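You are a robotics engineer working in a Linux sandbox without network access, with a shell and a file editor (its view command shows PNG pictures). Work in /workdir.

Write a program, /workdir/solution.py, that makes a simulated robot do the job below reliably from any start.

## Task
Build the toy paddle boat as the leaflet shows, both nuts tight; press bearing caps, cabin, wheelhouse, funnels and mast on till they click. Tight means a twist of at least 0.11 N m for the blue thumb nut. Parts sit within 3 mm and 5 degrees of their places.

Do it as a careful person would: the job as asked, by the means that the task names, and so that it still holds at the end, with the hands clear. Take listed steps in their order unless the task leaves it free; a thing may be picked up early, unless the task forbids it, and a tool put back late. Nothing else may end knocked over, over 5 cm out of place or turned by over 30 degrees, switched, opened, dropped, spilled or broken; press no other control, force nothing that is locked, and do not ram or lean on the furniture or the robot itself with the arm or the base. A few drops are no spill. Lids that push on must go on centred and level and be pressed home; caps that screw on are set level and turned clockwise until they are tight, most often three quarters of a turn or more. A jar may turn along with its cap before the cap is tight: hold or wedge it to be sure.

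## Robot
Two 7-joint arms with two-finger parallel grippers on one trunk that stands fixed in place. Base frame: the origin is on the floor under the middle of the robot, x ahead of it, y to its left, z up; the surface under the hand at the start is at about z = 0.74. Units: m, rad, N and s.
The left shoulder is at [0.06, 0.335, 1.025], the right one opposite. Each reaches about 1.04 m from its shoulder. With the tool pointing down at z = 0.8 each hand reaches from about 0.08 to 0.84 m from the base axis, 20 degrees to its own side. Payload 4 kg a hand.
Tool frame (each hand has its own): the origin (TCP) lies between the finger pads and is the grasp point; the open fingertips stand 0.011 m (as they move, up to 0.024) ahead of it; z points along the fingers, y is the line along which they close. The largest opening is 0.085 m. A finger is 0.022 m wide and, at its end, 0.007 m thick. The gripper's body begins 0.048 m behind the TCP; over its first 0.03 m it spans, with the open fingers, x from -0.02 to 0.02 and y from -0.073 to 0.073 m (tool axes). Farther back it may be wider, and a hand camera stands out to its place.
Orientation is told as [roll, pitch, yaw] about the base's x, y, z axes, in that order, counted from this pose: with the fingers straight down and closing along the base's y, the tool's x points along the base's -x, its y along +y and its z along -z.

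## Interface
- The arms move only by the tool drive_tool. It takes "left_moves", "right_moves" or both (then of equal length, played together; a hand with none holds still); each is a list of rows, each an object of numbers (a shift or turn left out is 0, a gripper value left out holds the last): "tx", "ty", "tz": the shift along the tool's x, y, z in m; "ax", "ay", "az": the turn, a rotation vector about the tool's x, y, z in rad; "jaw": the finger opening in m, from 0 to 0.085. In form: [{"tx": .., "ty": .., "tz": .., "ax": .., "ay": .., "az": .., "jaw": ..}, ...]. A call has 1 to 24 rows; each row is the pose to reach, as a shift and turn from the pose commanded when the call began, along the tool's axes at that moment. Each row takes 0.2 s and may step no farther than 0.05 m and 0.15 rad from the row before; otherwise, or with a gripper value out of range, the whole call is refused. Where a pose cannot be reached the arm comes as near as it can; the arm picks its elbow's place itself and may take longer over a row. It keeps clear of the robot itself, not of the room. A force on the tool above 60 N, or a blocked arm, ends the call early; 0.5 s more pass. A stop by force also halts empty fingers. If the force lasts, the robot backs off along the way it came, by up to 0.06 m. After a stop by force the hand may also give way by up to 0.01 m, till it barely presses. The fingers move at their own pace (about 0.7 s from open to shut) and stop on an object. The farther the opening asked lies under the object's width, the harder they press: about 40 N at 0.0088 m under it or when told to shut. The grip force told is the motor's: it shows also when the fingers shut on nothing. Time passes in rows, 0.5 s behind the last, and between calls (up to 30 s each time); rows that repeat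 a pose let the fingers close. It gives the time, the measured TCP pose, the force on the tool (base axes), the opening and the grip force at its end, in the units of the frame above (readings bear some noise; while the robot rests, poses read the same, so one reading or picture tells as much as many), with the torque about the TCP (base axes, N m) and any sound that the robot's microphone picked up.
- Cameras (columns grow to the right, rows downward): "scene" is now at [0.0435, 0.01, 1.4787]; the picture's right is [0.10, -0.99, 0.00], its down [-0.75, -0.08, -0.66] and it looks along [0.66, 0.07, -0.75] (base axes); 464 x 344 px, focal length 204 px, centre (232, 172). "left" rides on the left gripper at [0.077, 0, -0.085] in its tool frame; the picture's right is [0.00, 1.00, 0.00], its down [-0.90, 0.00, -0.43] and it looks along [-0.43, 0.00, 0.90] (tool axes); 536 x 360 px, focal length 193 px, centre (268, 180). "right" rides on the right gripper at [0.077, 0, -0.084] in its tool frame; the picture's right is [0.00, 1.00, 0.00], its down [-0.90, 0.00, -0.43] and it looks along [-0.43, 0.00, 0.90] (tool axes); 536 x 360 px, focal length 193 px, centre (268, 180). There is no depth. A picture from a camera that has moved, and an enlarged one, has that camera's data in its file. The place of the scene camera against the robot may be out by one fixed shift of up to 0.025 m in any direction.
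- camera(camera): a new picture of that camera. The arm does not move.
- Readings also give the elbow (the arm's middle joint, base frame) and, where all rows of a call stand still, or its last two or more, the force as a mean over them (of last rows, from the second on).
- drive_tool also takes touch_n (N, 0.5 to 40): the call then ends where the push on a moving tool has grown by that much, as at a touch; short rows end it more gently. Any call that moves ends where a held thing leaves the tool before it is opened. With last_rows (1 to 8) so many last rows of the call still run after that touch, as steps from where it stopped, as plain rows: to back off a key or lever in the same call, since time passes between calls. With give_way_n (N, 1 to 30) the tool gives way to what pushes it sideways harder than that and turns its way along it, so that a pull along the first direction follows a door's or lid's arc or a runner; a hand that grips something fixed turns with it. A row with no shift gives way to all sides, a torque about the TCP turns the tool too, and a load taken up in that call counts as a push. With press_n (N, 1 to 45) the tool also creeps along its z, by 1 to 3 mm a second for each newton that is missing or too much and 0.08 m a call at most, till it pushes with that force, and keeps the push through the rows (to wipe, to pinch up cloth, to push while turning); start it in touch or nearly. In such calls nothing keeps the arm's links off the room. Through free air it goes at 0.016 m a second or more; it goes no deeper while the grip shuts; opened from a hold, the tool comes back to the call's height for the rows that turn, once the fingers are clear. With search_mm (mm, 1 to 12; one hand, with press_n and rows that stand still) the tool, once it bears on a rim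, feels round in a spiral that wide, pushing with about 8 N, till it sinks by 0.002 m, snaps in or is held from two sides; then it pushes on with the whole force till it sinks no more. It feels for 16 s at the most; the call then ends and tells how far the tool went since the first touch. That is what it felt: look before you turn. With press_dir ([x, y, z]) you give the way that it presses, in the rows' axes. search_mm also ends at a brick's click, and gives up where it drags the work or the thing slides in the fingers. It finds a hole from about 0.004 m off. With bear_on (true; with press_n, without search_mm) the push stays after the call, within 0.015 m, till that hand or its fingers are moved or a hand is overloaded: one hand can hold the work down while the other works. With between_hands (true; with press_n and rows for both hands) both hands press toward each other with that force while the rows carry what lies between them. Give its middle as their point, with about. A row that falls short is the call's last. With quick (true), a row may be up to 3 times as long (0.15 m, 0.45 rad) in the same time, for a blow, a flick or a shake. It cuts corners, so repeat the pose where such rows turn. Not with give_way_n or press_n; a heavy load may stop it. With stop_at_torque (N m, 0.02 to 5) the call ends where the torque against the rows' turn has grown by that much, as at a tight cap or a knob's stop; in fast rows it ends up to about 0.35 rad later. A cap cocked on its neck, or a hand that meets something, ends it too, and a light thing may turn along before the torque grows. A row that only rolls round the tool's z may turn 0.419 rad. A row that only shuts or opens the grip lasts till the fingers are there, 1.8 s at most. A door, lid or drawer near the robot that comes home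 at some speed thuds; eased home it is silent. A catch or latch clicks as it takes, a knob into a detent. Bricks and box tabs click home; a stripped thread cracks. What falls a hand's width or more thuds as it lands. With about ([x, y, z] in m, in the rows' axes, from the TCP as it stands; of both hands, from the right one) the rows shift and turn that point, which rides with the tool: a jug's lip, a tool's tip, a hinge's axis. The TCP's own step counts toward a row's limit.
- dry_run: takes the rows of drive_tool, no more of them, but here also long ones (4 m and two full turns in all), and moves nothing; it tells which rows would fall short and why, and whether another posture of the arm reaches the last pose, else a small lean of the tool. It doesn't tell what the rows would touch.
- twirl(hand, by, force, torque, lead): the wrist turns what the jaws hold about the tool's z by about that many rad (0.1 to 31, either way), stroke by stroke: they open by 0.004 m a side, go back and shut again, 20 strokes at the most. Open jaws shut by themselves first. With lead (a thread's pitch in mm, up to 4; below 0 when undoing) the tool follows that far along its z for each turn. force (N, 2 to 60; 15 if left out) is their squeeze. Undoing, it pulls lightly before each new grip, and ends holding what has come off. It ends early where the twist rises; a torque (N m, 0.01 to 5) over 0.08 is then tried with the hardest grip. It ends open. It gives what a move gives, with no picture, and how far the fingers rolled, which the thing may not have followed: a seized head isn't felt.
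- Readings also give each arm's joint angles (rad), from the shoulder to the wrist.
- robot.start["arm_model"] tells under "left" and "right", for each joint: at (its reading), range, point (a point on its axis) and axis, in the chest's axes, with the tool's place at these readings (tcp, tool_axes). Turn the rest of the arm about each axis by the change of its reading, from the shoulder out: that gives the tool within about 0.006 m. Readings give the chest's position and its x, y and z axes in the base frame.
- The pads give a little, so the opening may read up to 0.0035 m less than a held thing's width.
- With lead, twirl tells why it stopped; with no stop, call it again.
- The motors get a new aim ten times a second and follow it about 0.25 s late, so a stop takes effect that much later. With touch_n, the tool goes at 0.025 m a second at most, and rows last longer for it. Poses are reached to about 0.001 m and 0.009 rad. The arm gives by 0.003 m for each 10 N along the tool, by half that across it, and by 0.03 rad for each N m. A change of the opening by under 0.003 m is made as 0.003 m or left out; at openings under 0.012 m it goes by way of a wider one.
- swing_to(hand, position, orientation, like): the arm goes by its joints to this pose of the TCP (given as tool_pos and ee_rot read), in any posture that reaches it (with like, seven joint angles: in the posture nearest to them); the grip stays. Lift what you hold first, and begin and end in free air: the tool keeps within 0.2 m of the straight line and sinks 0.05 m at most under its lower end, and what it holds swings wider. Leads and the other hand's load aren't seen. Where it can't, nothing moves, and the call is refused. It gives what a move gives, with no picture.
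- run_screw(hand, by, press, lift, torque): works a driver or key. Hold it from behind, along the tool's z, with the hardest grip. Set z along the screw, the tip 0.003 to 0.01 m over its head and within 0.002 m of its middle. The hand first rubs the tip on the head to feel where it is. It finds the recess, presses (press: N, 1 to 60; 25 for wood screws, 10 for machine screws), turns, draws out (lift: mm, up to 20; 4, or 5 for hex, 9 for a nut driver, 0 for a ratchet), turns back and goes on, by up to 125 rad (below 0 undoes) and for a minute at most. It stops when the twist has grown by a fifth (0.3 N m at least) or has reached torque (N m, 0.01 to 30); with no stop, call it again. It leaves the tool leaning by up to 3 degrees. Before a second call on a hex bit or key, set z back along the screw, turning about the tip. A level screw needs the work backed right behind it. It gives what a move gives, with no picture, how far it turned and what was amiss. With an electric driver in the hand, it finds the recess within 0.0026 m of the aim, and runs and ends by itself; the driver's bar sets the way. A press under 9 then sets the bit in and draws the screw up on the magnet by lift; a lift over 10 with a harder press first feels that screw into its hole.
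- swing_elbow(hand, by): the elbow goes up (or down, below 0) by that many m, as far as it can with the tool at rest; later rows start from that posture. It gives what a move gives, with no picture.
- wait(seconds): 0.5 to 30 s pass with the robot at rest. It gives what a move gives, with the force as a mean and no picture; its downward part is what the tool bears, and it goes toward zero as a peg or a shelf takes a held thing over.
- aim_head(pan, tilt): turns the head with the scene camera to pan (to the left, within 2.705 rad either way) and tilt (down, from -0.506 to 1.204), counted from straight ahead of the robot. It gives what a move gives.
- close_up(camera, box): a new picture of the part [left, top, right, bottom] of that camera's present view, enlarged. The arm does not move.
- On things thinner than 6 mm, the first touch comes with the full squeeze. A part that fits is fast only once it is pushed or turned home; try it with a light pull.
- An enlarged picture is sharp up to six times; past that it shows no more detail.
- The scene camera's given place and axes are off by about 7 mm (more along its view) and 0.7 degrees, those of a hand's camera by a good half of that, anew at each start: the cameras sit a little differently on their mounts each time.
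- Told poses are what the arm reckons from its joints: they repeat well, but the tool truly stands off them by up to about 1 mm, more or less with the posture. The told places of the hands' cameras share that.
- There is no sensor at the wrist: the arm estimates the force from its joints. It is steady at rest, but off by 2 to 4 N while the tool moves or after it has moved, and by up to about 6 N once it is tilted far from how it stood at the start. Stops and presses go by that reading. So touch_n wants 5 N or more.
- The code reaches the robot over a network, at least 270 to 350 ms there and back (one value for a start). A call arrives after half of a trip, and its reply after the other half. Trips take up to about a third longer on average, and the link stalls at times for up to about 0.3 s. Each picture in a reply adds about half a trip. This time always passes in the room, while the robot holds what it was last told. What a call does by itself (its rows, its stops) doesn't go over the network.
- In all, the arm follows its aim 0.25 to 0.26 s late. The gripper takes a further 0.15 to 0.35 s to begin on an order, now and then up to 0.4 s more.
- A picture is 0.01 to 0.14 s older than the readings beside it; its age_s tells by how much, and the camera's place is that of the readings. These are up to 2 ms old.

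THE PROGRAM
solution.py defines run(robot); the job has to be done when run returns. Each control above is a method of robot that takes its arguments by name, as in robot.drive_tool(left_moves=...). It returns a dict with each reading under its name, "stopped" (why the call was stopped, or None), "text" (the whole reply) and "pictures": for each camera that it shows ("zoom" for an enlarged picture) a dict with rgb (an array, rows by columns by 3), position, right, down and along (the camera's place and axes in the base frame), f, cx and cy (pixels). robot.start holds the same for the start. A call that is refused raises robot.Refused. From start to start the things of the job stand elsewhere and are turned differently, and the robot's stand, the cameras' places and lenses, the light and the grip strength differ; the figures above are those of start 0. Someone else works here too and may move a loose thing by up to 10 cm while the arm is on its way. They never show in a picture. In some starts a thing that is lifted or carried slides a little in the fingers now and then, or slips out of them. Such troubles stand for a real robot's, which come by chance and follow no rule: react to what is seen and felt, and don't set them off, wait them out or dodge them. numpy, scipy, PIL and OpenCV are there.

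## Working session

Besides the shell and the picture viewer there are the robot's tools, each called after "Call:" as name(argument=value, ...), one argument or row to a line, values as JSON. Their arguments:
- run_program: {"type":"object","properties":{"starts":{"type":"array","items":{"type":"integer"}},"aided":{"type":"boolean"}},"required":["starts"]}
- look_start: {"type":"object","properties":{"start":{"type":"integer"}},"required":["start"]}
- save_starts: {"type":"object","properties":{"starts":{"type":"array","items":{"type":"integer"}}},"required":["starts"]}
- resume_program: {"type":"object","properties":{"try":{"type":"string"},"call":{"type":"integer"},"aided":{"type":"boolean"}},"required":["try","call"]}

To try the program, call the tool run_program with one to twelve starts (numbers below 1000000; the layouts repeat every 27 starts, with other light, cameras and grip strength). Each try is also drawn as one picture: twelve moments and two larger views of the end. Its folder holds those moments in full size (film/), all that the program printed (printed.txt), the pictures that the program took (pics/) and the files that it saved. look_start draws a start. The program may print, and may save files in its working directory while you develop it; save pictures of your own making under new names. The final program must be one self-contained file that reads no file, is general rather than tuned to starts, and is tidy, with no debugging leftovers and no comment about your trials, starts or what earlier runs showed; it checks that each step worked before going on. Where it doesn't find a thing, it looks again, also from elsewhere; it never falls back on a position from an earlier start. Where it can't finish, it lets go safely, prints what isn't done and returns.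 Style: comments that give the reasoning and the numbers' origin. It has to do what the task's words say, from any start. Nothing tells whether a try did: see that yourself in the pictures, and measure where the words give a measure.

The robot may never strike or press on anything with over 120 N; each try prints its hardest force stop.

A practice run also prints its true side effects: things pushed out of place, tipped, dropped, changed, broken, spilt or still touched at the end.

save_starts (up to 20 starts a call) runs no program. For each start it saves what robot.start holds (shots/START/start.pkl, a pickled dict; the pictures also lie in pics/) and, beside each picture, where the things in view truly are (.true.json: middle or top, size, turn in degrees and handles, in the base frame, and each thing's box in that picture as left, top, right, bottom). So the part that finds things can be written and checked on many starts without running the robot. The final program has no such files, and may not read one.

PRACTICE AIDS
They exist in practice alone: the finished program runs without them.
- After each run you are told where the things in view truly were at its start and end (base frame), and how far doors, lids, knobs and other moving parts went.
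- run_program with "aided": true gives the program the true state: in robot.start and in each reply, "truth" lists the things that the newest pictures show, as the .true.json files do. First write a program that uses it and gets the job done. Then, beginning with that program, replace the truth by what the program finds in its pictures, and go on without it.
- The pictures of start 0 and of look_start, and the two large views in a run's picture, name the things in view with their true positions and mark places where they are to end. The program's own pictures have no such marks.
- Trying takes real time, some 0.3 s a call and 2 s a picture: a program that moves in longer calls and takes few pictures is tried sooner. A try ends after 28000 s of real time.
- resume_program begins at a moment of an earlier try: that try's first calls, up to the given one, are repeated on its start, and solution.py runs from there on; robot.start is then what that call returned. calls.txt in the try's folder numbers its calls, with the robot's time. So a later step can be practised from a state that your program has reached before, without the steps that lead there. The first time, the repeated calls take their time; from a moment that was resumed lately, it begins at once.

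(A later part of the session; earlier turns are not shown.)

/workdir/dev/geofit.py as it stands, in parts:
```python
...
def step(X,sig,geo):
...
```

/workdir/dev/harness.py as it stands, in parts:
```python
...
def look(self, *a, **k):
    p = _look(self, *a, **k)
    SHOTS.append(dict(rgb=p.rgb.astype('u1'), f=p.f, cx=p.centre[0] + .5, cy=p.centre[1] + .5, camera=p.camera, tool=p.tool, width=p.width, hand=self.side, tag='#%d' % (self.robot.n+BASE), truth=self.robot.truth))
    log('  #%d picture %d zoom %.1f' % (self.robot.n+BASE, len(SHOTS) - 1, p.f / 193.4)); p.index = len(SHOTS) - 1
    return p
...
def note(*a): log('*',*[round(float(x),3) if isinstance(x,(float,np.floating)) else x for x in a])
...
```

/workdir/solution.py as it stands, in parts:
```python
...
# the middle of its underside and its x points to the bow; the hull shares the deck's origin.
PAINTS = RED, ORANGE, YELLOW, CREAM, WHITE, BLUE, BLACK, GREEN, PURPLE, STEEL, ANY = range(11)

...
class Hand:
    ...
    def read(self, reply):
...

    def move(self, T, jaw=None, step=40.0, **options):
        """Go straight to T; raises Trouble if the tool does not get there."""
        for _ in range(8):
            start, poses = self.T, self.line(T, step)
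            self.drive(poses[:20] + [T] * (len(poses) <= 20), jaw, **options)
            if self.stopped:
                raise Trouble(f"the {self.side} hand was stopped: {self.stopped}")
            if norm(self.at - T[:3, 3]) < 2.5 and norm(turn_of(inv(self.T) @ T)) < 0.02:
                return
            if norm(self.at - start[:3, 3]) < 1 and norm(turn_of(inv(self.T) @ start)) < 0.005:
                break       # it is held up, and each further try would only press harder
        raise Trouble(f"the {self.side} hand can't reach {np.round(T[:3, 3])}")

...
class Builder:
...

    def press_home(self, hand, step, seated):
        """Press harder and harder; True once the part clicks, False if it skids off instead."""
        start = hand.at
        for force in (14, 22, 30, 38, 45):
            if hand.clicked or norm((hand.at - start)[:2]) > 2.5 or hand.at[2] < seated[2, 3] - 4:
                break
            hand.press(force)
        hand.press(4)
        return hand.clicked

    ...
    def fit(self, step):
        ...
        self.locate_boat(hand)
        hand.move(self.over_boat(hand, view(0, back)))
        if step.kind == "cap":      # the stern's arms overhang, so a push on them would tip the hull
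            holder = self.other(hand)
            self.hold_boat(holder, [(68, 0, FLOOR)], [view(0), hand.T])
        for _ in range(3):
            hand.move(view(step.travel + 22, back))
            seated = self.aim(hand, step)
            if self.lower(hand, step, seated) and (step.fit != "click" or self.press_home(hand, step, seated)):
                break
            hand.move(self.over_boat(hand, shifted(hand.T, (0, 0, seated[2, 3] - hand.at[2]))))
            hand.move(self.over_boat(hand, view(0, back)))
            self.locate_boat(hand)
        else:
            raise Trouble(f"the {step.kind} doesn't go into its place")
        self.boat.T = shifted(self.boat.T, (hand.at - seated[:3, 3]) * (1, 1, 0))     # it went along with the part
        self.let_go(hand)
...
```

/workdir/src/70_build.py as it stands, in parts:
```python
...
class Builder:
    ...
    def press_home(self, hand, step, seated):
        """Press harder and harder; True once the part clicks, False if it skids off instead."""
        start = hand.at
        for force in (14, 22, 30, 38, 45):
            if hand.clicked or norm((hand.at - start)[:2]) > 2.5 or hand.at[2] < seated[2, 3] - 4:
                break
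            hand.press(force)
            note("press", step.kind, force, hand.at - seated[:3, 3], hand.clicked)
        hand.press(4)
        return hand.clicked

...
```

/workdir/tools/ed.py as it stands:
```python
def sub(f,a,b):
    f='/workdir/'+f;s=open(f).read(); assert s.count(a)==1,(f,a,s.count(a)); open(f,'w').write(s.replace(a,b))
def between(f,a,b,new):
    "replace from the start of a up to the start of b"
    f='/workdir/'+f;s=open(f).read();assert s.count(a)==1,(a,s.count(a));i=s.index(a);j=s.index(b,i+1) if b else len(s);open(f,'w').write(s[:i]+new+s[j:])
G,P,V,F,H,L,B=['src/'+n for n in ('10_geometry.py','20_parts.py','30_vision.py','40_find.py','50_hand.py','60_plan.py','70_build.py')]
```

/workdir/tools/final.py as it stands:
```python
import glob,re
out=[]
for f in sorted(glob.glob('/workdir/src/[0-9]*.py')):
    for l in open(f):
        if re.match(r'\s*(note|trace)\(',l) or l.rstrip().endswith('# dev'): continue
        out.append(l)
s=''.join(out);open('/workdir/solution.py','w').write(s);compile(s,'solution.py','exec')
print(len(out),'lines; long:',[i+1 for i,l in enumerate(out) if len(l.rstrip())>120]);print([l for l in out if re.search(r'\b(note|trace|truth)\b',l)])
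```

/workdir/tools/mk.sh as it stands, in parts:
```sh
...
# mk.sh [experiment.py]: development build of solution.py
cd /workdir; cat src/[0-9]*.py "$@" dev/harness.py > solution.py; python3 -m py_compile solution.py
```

```bash
cd /workdir && cat src/30_vision.py src/45_stray.py | grep -v -E "^\s*(note|trace)\(" ; grep -n -i -E "start[s ]+[0-9]|trial|earlier run|debug|todo|open\(|pickle|import " solution.py
```

```text
# ---------------------------------------------------------------- pictures

class Picture:
    """A hand camera's picture with the camera's pose and the hand that blocks part of it."""

    def __init__(self, data, camera, tool, width, table_tint=None):
        self.rgb = data["rgb"].astype(np.float32)
        self.f, self.centre = data["f"], np.array([data["cx"], data["cy"]]) - 0.5
        self.size = np.array(self.rgb.shape[1::-1])
        self.camera, self.eye = camera, camera[:3, 3]
        self.tool, self.width = tool, width
        self.hand = Shape().add(gripper_shape(width), tool)
        self.table_tint = table_tint

    @cached_property
    def paints(self):
        return paint_map(self)

    def project(self, points):
        q = (points - self.eye) @ self.camera[:3, :3]
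        return q[..., :2] / np.maximum(q[..., 2:], 1.0) * self.f + self.centre

    def on_level(self, pixels, z):
        """Where the rays through these pixels meet the level z."""
        q = (np.asarray(pixels, float) - self.centre) / self.f
        rays = np.concatenate([q, np.ones_like(q[..., :1])], -1) @ self.camera[:3, :3].T
        return self.eye + rays * (z - self.eye[2]) / np.minimum(rays[..., 2:], -1e-3)

    def inside(self, pixels, border=3):
        return ((pixels >= border) & (pixels < self.size - 1 - border)).all(-1)

    def scale(self, point):
        """Pixels to the millimetre at a point."""
        return self.f / max((point - self.eye) @ self.camera[:3, 2], 1.0)

    def flow(self, points):
        """How the pixels of these points move as the points do (n x 2 x 3)."""
        q = (points - self.eye) @ self.camera[:3, :3]
        R = self.camera[:3, :3].T
        return (R[:2] - (q[:, :2] / q[:, 2:])[:, :, None] * R[2]) * (self.f / q[:, 2])[:, None, None]

    def edges(self, shape, T, blockers=None, margin=0.6):
        """The edge points of a shape at pose T that show here, their pixels and their normals."""
        rows = shape.edges[shape.edges_seen(apply(inv(T), self.eye))]
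        points = apply(T, rows[:, :3])
        keep = self.inside(self.project(points))
        for other in blockers if blockers is not None else [self.hand]:
            keep[keep] = ~other.hides(points[keep], self.eye, margin)
        points, tangents = points[keep], rows[keep, 3:6] @ T[:3, :3].T
        along = np.einsum("nij,nj->ni", self.flow(points), tangents)
        keep = norm(along) > 0.25 * norm(self.flow(points)[:, 0])     # not edges seen end-on
        return points[keep], self.project(points[keep]), unit(along[keep]) @ [[0, 1], [-1, 0]]

    @lru_cache(maxsize=16)
    def slopes(self, blur):
        """The colour gradient's products xx, xy, yy, scaled so that a step reads as its height."""
        soft = cv2.GaussianBlur(self.rgb, (0, 0), blur)
        gx, gy = (cv2.Sobel(soft, -1, *d, scale=blur * 2.5 / 8) for d in ((1, 0), (0, 1)))
        return np.dstack([(gx * gx).sum(2), (gx * gy).sum(2), (gy * gy).sum(2)])

    def edge_score(self, pixels, normals, blur):
        """0 to 1: how clearly the picture has an edge of the right direction at each pixel."""
        index = np.clip(np.rint(pixels).astype(int), 0, self.size - 1)
        xx, xy, yy = np.moveaxis(self.slopes(round(max(blur, 0.8), 1))[index[..., 1], index[..., 0]], -1, 0)
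        nx, ny = normals.T.astype(np.float32)
        across = xx * (nx * nx) + xy * (2 * nx * ny) + yy * (ny * ny)
        step = np.maximum(np.sqrt(np.maximum(across, 0)) - np.sqrt(np.maximum(xx + yy - across, 0)), 0)
        return step / (step + 25) * self.inside(pixels, 0)

    def profiles(self, pixels, normals, reach):
        """Edges along each normal: the offsets tried, and each peak's strength and exact offset."""
        offsets = np.arange(-np.ceil(reach), np.ceil(reach) + 0.1, 0.5)
        line = pixels[:, None] + offsets[:, None] * normals[:, None]
        sideways = (normals @ [[0, 1], [-1, 0]])[:, None]
        colours = sum(cv2.remap(self.rgb, (line + k * sideways).astype(np.float32), None, cv2.INTER_LINEAR,
                                borderMode=cv2.BORDER_REPLICATE) for k in (-1.5, 0, 1.5)) / 3
        slope = 2 * norm(gaussian_filter1d(colours, 1.6, axis=1, order=1, mode="nearest"))
        before, here, after = slope[:, :-2], slope[:, 1:-1], slope[:, 2:]
        fine = 0.25 * (before - after) / np.minimum(before - 2 * here + after, -1e-6)
        return here * ((here > before) & (here >= after)), offsets[1:-1] + np.clip(fine, -0.5, 0.5)


class Guess:
    """A pose and its covariance: shifts (mm) of the pose's origin, then turns (rad), in base axes."""

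    def __init__(self, T, spread, axes=np.eye(3)):
        self.T = T
        spread = np.asarray(spread, float)
        both = np.kron(np.eye(2), axes)
        self.cov = both @ (np.diag(spread ** 2) if spread.ndim == 1 else spread) @ both.T
        self.support = 0.0

    @property
    def at(self):
        return self.T[:3, 3]

    def moved(self, step):
        T = pose(turn=step[3:]) @ self.T
        T[:3, 3] = self.at + step[:3]
        return T


def edge_match(shape, T, shifts, picture, blockers, step):
    """How well the picture's edges suit the shape at T moved by each shift; step is how far off it may be."""
    points, _, normals = picture.edges(shape, T, blockers)
    if len(points) < 12:
        return np.zeros(len(shifts))
    every = max(1, len(points) // (150 if len(shifts) < 500 else 80))
    pixels = picture.project(points[::every] + shifts[:, None])
    return picture.edge_score(pixels, normals[::every], 0.6 * step * picture.scale(T[:3, 3])).mean(1)


def hunt(shape, poses, shifts, picture, blockers=None, step=1.0):
    """Of these poses, each moved by each shift, the one that suits the picture's edges best."""
    best = (0.0, poses[0])
    for T in poses:
        scores = edge_match(shape, T, shifts, picture, blockers, step)
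        best = max(best, (scores.max(), shifted(T, shifts[scores.argmax()])), key=lambda b: b[0])
    return best[1]


def grid(*axes):
    """All shifts within (reach, step) along x, y and, if given, z."""
    axes = list(axes) + [(0, 1)] * (3 - len(axes))
    spans = [np.arange(-np.floor(r / s), np.floor(r / s) + 1) * s for r, s in axes]
    return np.stack(np.meshgrid(*spans), -1).reshape(-1, 3)


def align(views, guess, start, capture):
    """Pull the edges of (shape, picture, blockers) views onto the pictures' edges.

    The search narrows from capture (mm) to about a pixel. Returns the step from the guess, the
    information that the pictures gave and the share of edge points that found their edge.
    """
    step = np.r_[start[:3, 3] - guess.at, turn_of(start @ inv(guess.T))]
    prior = np.linalg.inv(guess.cov)
    for narrow in (1.0, 0.5, 0.0):
        T, lines = guess.moved(step), []
        for shape, picture, blockers in views:
            points, pixels, normals = picture.edges(shape, T, blockers)
            if len(points) < 12:
                continue
            width = max(1.5, capture * narrow * picture.scale(points.mean(0)))
            push = np.einsum("ni,nij->nj", normals, picture.flow(points))
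            jacobian = np.hstack([push, np.cross(points - T[:3, 3], push)])
            lines.append((jacobian, width) + picture.profiles(pixels, normals, 3 * width + 1))
        if not lines:
            return step, np.zeros((6, 6)), 0.0
        here = step.copy()
        for tighten in (1.0, 1.0, 0.8, 0.65, 0.5):
            information, pull, found = np.zeros((6, 6)), np.zeros(6), []
            for jacobian, width, strength, offsets in lines:
                off = offsets - (jacobian @ (step - here))[:, None]
                sigma = max(1.2, width * tighten)
                pick = (np.arange(len(off)), (strength ** 0.7 * np.exp(-0.5 * (off / sigma) ** 2)).argmax(1))
                clear = strength[pick] ** 2 / (strength[pick] ** 2 + 6 ** 2)     # 6 levels/px: well over the grain
                weight = clear / (1 + (off[pick] / (0.6 * sigma)) ** 2) / 1.5 ** 2
                information += jacobian.T @ (jacobian * weight[:, None])
                pull += jacobian.T @ (weight * off[pick])
                found.append((np.abs(off[pick]) < 1.3) & (strength[pick] > 3.5))
            step = step + np.linalg.solve(information + prior, pull - prior @ step)
    return step, information, np.concatenate(found).mean()


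def refine(shape, guess, picture, blockers=None, start=None, capture=0.8):
    """A better guess of a shape's pose from one more picture."""
    points = picture.edges(shape, guess.T, blockers)[0]
    if len(points) < 12:
        return Guess(guess.T, guess.cov)
    # The camera's pose is good to 0.12 mm and 1 mrad. Distance shows only as size, and an
    # outline is good to some 0.04 mm a side, so small things tell their distance poorly.
    ray = points.mean(0) - picture.eye
    size = 3 * points.std(0).max()
    noise = np.diag([0.12 ** 2] * 3 + [0.001 ** 2] * 3)
    noise[:3, :3] += np.outer(ray, ray) * (0.08 / size) ** 2
    loose = Guess(guess.T, guess.cov + noise)
    step, information, support = align([(shape, picture, blockers)], loose, guess.T if start is None else start,
                                       capture)
    gain = guess.cov @ np.linalg.inv(loose.cov)
    known = np.linalg.solve(np.eye(6) + information @ noise, information)
    better = Guess(guess.moved(gain @ step), np.linalg.inv(np.linalg.inv(guess.cov) + known))
    better.support = support
    return better


# ---------------------------------------------------------------- finding a part that has fallen

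def oddness(picture, kind, things, hiders):
    """How much each pixel looks like a piece of this kind that no known thing accounts for."""
    bare, seen = 255, picture.paints
    expected = np.full(seen.shape, bare, np.uint8)
    points = np.vstack([apply(t.T, t.shape.skin[:, :3]) for t in things] + [picture.eye - UP])
    paints = np.concatenate([t.shape.skin[:, 6] for t in things] + [[bare]])
    pixels, scale = np.rint(picture.project(points)).astype(int), picture.f / (picture.eye[2] - TABLE_Z - 30)
    for k in np.argsort(-norm(points[:-1] - picture.eye)):      # far to near, so that the near covers the far
        cv2.circle(expected, pixels[k].tolist(), int(2.3 * scale + 1), int(paints[k]), -1)

    def near(mask):
        return cv2.dilate(mask.astype(np.uint8), np.ones((int(5 * scale) | 1,) * 2, np.uint8)) > 0

    if kind == "weight":    # no paint of its own: edges on the bare table, or a hole in the hull's red
        step = np.sqrt(picture.slopes(max(0.7 * scale, 0.8))[..., ::2].sum(2))
        odd = (step > 25) & ~near(expected != bare) | (seen != RED) & ~near(expected != RED)
    else:
        odd = np.zeros(seen.shape, bool)
        # Glare passes for white and shade for black, so these count only where there is no other paint.
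        for paint in set(SHAPES[kind].skin[:, 6]) - {ANY, WHITE, BLACK} or [KINDS[kind].paint]:
            odd |= (seen == paint) & ~near(np.isin(expected, (paint, STEEL, ANY)))
    coarse = np.stack(np.meshgrid(*(np.arange(2, n, 4) for n in picture.size)), -1)
    ground = picture.on_level(coarse.reshape(-1, 2), TABLE_Z)
    blind = ((ground[:, :2] < WORK_AREA[0] + 4) | (ground[:, :2] > WORK_AREA[1])).any(1)
    for hider in hiders:
        blind |= hider.hides(ground, picture.eye, margin=3.0)
    odd &= cv2.resize(blind.reshape(coarse.shape[:2]).astype(np.uint8), picture.size) == 0
    return cv2.GaussianBlur(odd.astype(np.float32), (0, 0), 0.2 * np.ptp(SHAPES[kind].cloud, axis=0).mean() * scale)


def odd_places(views):
    """Places worth a close look, likeliest first, from (picture, oddness) pairs."""
    peaks = []
    for picture, heat in views:
        v, u = np.nonzero((heat > 0.1) & (heat == cv2.dilate(heat, np.ones((15, 15), np.uint8))))
        peaks += zip(heat[v, u], picture.on_level(np.column_stack([u, v]), TABLE_Z + 20))
    places = []
    for _, place in sorted(peaks, key=lambda peak: -peak[0]):
        if all(norm(place - other) > 40 for other in places):
            places.append(place)
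    return places


def odd_middle(views, place):
    """The point near a place, on the table or on the boat, where the views' odd patches cross."""
    points = place + grid((54, 3), (54, 3), (54, 3)) + (0, 0, 38)
    votes = sum(np.sqrt(cv2.remap(heat, picture.project(points).astype(np.float32).reshape(37, -1, 2), None,
                                  cv2.INTER_LINEAR)).ravel() for picture, heat in views)
    return points[votes > 0.97 * votes.max()].mean(0) if votes.max() > 0 else place


def attitudes(period, step):
    """Turns that cover every way a part can lie, about step (rad) apart."""
    turns = []
    for lean in np.linspace(0, np.pi, 2 * round(np.pi / 2 / step) + 1):
        for heading in np.linspace(0, 2 * np.pi, max(1, round(2 * np.pi * np.sin(lean) / step)), False):
            for spin in np.linspace(0, period, 2 * round(period / step / 2), False) if period else [0]:
                turns.append(flat(yaw=heading) @ pose(turn=(0, lean, 0)) @ flat(yaw=spin))
    return turns


def evidence(shape, T, views):
    """What the pictures' edges say for a pose: each edge point that shows counts for or against it.

    A sum, not a mean, so that holes and seams tell one face of a part from another.
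    """
    total = 0.0
    for picture, blockers in views:
        _, pixels, normals = picture.edges(shape, T, blockers)
        if len(pixels):
            strength, offsets = picture.profiles(pixels, normals, 4)
            faint = (strength * (np.abs(offsets) < 1.6)).max(1)
            total += (faint / (faint + 3) - 0.4).sum()
    return total


def sight(kind, middle, views):
    """The part that lies any way round at about this point, from (picture, blockers) views."""
    shape, period = MARKED_CAP if kind == "cap" else SHAPES[kind], KINDS[kind].period
    coarse = max(2.5, norm(shape.cloud - shape.middle).max() / 10)
    nudges = [pose(turn=turn) for turn in grid((0.14, 0.13), (0.14, 0.13), (0.14 * bool(period), 0.13))]

    def rank(T, turns, reach, step):
        """T turned about the part's middle in these ways and shifted to suit the edges, best first."""
        ranked = []
        for R in turns:
            P, shifts = T @ pose(shape.middle) @ R @ pose(-shape.middle), grid(*[(reach, step)] * 3)
            sunk = TABLE_Z - apply(P, shape.cloud)[:, 2].min()
            shifts[:, 2] += max(0, sunk)
            shifts = shifts[shifts[:, 2] > sunk - 1 - step]
            scores = sum(edge_match(shape, P, shifts, picture, [], step) for picture, _ in views)
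            ranked.append((scores.max(), shifted(P, shifts[scores.argmax()])))
        return [P for _, P in sorted(ranked, key=lambda r: -r[0])]

    def snap(T, capture):
        guess = Guess(T, [3, 3, 3, 0.15, 0.15, 0.15 if period else 1e-4], T[:3, :3])
        return guess.moved(align([(shape, *view) for view in views], guess, T, capture)[0])

    def polish(T, rough=True):
        if rough:
            T = snap(rank(T, nudges, coarse * (1 if period else 2), coarse / 2.5)[0], coarse / 1.5)
        T = snap(T, 0.6)
        scores = [likeness(SHAPES[kind], None, T, *view, share=0.25) for view in views]
        thing = Thing(kind, SHAPES[kind], T, np.mean([s for s in scores if s is not None] or [0]))
        return np.sqrt(thing.score) * evidence(shape, T, views), thing

    poses = rank(pose(middle - shape.middle - 4 * UP), attitudes(period, 0.39 if period else 0.26), 4 * coarse, coarse)
    # Other things' edges mislead the coarse ranking, so many of its poses get a second opinion.
    second = sorted((snap(T, coarse / 1.5) for T in poses[:120]), key=lambda T: -evidence(shape, T, views))
    best = max(map(polish, poses[:10] + second[:8]), key=lambda b: b[0])
    # Boxes and drums have nearly the same outline after a quarter or a half turn.
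    for reach, most in ((3 * coarse, 12), (0, 6)):
        poses = rank(best[1].T, attitudes(period, np.pi / 2), reach, coarse / 2.5)
        best = max([best] + [polish(T, reach > 0) for T in poses[:most]], key=lambda b: b[0])
    thing = best[1]
    gap = thing.points[:, 2].min() - TABLE_Z
    if gap < 2.6:       # heights are good to some 2 mm here; the hull's floor is at 4
        thing.T = shifted(thing.T, -gap * UP)
    return thing


def upright(kind, up):
    """Whether a part stands as it did in the kit when this direction of its own points up."""
    if kind == "wheel":
        return abs(up[1]) < 0.2
    return (abs(up[2]) if kind in ("weight", "float", "ring") else up[2]) > 0.98


def standing(thing):
    """The thing in a level pose, if it stands upright on the table; else None."""
    if not upright(thing.kind, thing.T[2, :3]) or thing.points[:, 2].min() > TABLE_Z + 1:
        return None
    level = flat(yaw=np.arctan2(-thing.T[0, 1], thing.T[1, 1]))
    at = apply(thing.T, thing.shape.middle) - apply(level, thing.shape.middle)
    return Thing(thing.kind, thing.shape, shifted(level, (at[0], at[1], TABLE_Z)), thing.score)
12:from collections import namedtuple
13:from copy import copy
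14:from functools import cached_property, lru_cache
15:from itertools import product
17:import cv2
18:import numpy as np
19:from scipy.ndimage import gaussian_filter1d
20:from scipy.spatial import cKDTree
21:from scipy.spatial.transform import Rotation
```

```bash
cd /workdir && python3 - <<'E'
import ast,re,collections
s=open('solution.py').read();t=ast.parse(s)
loads=collections.Counter(n.id for n in ast.walk(t) if isinstance(n,ast.Name) and isinstance(n.ctx,ast.Load))
al=collections.Counter(n.attr for n in ast.walk(t) if isinstance(n,ast.Attribute) and isinstance(n.ctx,ast.Load))
print('attrs never read',{n.attr for n in ast.walk(t) if isinstance(n,ast.Attribute) and isinstance(n.ctx,ast.Store) and not al[n.attr]})
print('defs unused',[n.name for n in ast.walk(t) if isinstance(n,(ast.FunctionDef,ast.ClassDef)) and not loads[n.name] and not al[n.name] and not n.name.startswith('__')])
print('names unused',{n.id for n in ast.walk(t) if isinstance(n,ast.Name) and isinstance(n.ctx,ast.Store) and not loads[n.id]})
for f in ast.walk(t):
    if isinstance(f,ast.FunctionDef):
        used={n.id for n in ast.walk(f) if isinstance(n,ast.Name) and isinstance(n.ctx,ast.Load)}
        un={n.id for n in ast.walk(f) if isinstance(n,ast.Name) and isinstance(n.ctx,ast.Store)}|{a.arg for a in f.args.args}
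        un-=used|{'_','self'}
        if un: print(f.name,un)
print([l.strip() for l in s.split('\n') if re.search(r'\.move\(.*(touch_n|press_n|give_way|quick)',l)])
E
```

```text
attrs never read {'tool'}
defs unused ['run']
names unused {'LEAN', '_', 'SURE', 'PAINTS'}
press_home {'step'}
[]
```

```bash
cd /workdir && python3 - <<'E'
exec(open('tools/ed.py').read())
sub(V,"        self.tool, self.width = tool, width\n","        self.width = width\n")
sub('dev/harness.py',"tool=p.tool","tool=self.T")
sub(P,"PAINTS = RED,","RED,")
sub(B,"def press_home(self, hand, step, seated)","def press_home(self, hand, seated)")
sub(B,'note("press", step.kind, force','note("press", force')
sub(B,"self.press_home(hand, step, seated)","self.press_home(hand, seated)")
sub(H,"def move(self, T, jaw=None, step=40.0, **options)","def move(self, T, jaw=None, step=40.0)")
sub(H,"[T] * (len(poses) <= 20), jaw, **options)","[T] * (len(poses) <= 20), jaw)")
E
python3 tools/final.py; grep -n -E "\.move\(.*=" solution.py | grep -v -E "jaw=|step=" ; diff /tmp/final_v8.py solution.py; cp solution.py /tmp/final_v9.py; rm -rf /tmp/src_v9; cp -r src /tmp/src_v9; OMP_NUM_THREADS=1 python3 -c "import solution"
```

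```text
2048 lines; long: []
[]
235c235
< PAINTS = RED, ORANGE, YELLOW, CREAM, WHITE, BLUE, BLACK, GREEN, PURPLE, STEEL, ANY = range(11)
---
> RED, ORANGE, YELLOW, CREAM, WHITE, BLUE, BLACK, GREEN, PURPLE, STEEL, ANY = range(11)
407c407
<         self.tool, self.width = tool, width
---
>         self.width = width
1085c1085
<     def move(self, T, jaw=None, step=40.0, **options):
---
>     def move(self, T, jaw=None, step=40.0):
1088,1089c1088,1089
<             poses = self.line(T, step)
<             self.drive(poses[:20] + [T] * (len(poses) <= 20), jaw, **options)
---
>             start, poses = self.T, self.line(T, step)
>             self.drive(poses[:20] + [T] * (len(poses) <= 20), jaw)
1093a1094,1095
>             if norm(self.at - start[:3, 3]) < 1 and norm(turn_of(inv(self.T) @ start)) < 0.005:
>                 break       # it is held up, and each further try would only press harder
1176,1177c1178,1180
< # fingertips end; ahead: offsets of the pads towards the camera
< Grip = namedtuple("Grip", "width turns point low ahead", defaults=[(0.0,)])
---
> # fingertips end; ahead: offsets of the pads towards the camera; give: how much narrower the
> # part may get by turning in the jaws
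> Grip = namedtuple("Grip", "width turns point low ahead give", defaults=[(0.0,), 0.0])
1273,1274c1276,1277
< # the point held, and how far along each axis that point may be moved off.
< Pinch = namedtuple("Pinch", "axis width point slack", defaults=[(0, 0, 0)])
---
> # the point held, how far along each axis that point may be moved off, and give as above.
> Pinch = namedtuple("Pinch", "axis width point slack give", defaults=[(0, 0, 0), 0.0])
1334c1337,1357
< def plan_rescues(hands, thing, table):
---
> def skew_holds(thing):
>     """Holds like pinch_holds', but at any heading, for a part that lies caged in or on the boat.
> 
>     The pads then meet its corners, which will do where those lie opposite, within 20 degrees.
>     """
>     points = thing.points
>     spots = (points.mean(0), points[points[:, 2] > points[:, 2].max() - 12].mean(0))
>     for at, yaw, tilt, ahead, deep in product(spots, ROUND, (0, 0.3, -0.3), (0, 6, -6), (2, 7)):
>         tips = tool_pose(at, yaw, tilt) @ pose((ahead, 0, deep))
>         q = apply(inv(tips), points)
>         q = q[(np.abs(q[:, 0]) < 11) & (q[:, 2] < 0)]       # what lies between the pads
>         if len(q):
>             low, high = q[:, 1].min(), q[:, 1].max()
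>             contacts = np.array([q[np.abs(q[:, 1] - y) < 1].mean(0)[::2] for y in (low, high)])
>             width, bite = high - low, min(11 - np.abs(contacts[:, 0]).max(), -contacts[:, 1].max())
>             if width < 72 and bite > 2 and norm(contacts[1] - contacts[0]) < 0.36 * width:
>                 hold = inv(thing.T) @ tips @ pose((0, (low + high) / 2, -tip_ahead(width)))
>                 yield Pinch(1, width, apply(inv(thing.T), at), give=0.4 * width), hold, thing.T[2, :3], tilt, bite
> 
> 
> def plan_rescues(hands, thing, table, holds):
1339c1362,1363
<     around = np.vstack([others[norm(others - thing.at) < 300], thing.points])
---
>     near = others[norm(others - thing.at) < 300]
>     around = np.vstack([near, thing.points])
1341c1365
<     for pinch, hold, rest, rest_tilt, bite in pinch_holds(thing):
---
>     for pinch, hold, rest, rest_tilt, bite in holds(thing):
1346c1370,1371
<             if np.isfinite(cost):
---
>             # The fingers must be free when shut, too, or they might pinch a thin wall along with the part.
>             if np.isfinite(cost) and clearance(thing.T @ hold, pinch.width + 1, near) > 0:
1391c1416
<         return shifted(boat.T, (step[0], step[1], 0)) @ flat(yaw=step[2])
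---
>         return flat(*(boat.at[:2] + step[:2]), TABLE_Z, yaw_of(boat.T) + step[2])
1646,1647c1671,1672
<         hand.set_jaw(max(grip.width - 11, 0))
<         if not -3 < hand.width - grip.width < 2 or hand.squeeze < 8:
---
>         hand.set_jaw(max(grip.width - grip.give - 11, 0))
>         if not -3 - grip.give < hand.width - grip.width < 2 or hand.squeeze < 8:
1771c1796
<     def press_home(self, hand, step, seated):
---
>     def press_home(self, hand, seated):
1816c1841
<             if self.lower(hand, step, seated) and (step.fit != "click" or self.press_home(hand, step, seated)):
---
>             if self.lower(hand, step, seated) and (step.fit != "click" or self.press_home(hand, seated)):
1931c1956,1959
<             plan, T = next((found for t in loose for found in plan_rescues(self.hands, t, self.table)), (None, None))
---
>             on_table = thing.points[:, 2].min() < TABLE_Z + 1
>             choices = product(loose, [pinch_holds]) if on_table else product([thing], [pinch_holds, skew_holds])
>             plans = (found for t, holds in choices for found in plan_rescues(self.hands, t, self.table, holds))
>             plan, T = next(plans, (None, None))
1933c1961
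<                 if thing.points[:, 2].min() < TABLE_Z + 1:      # the boat may be what is in the way
---
>                 if on_table:        # the boat may be what is in the way
```

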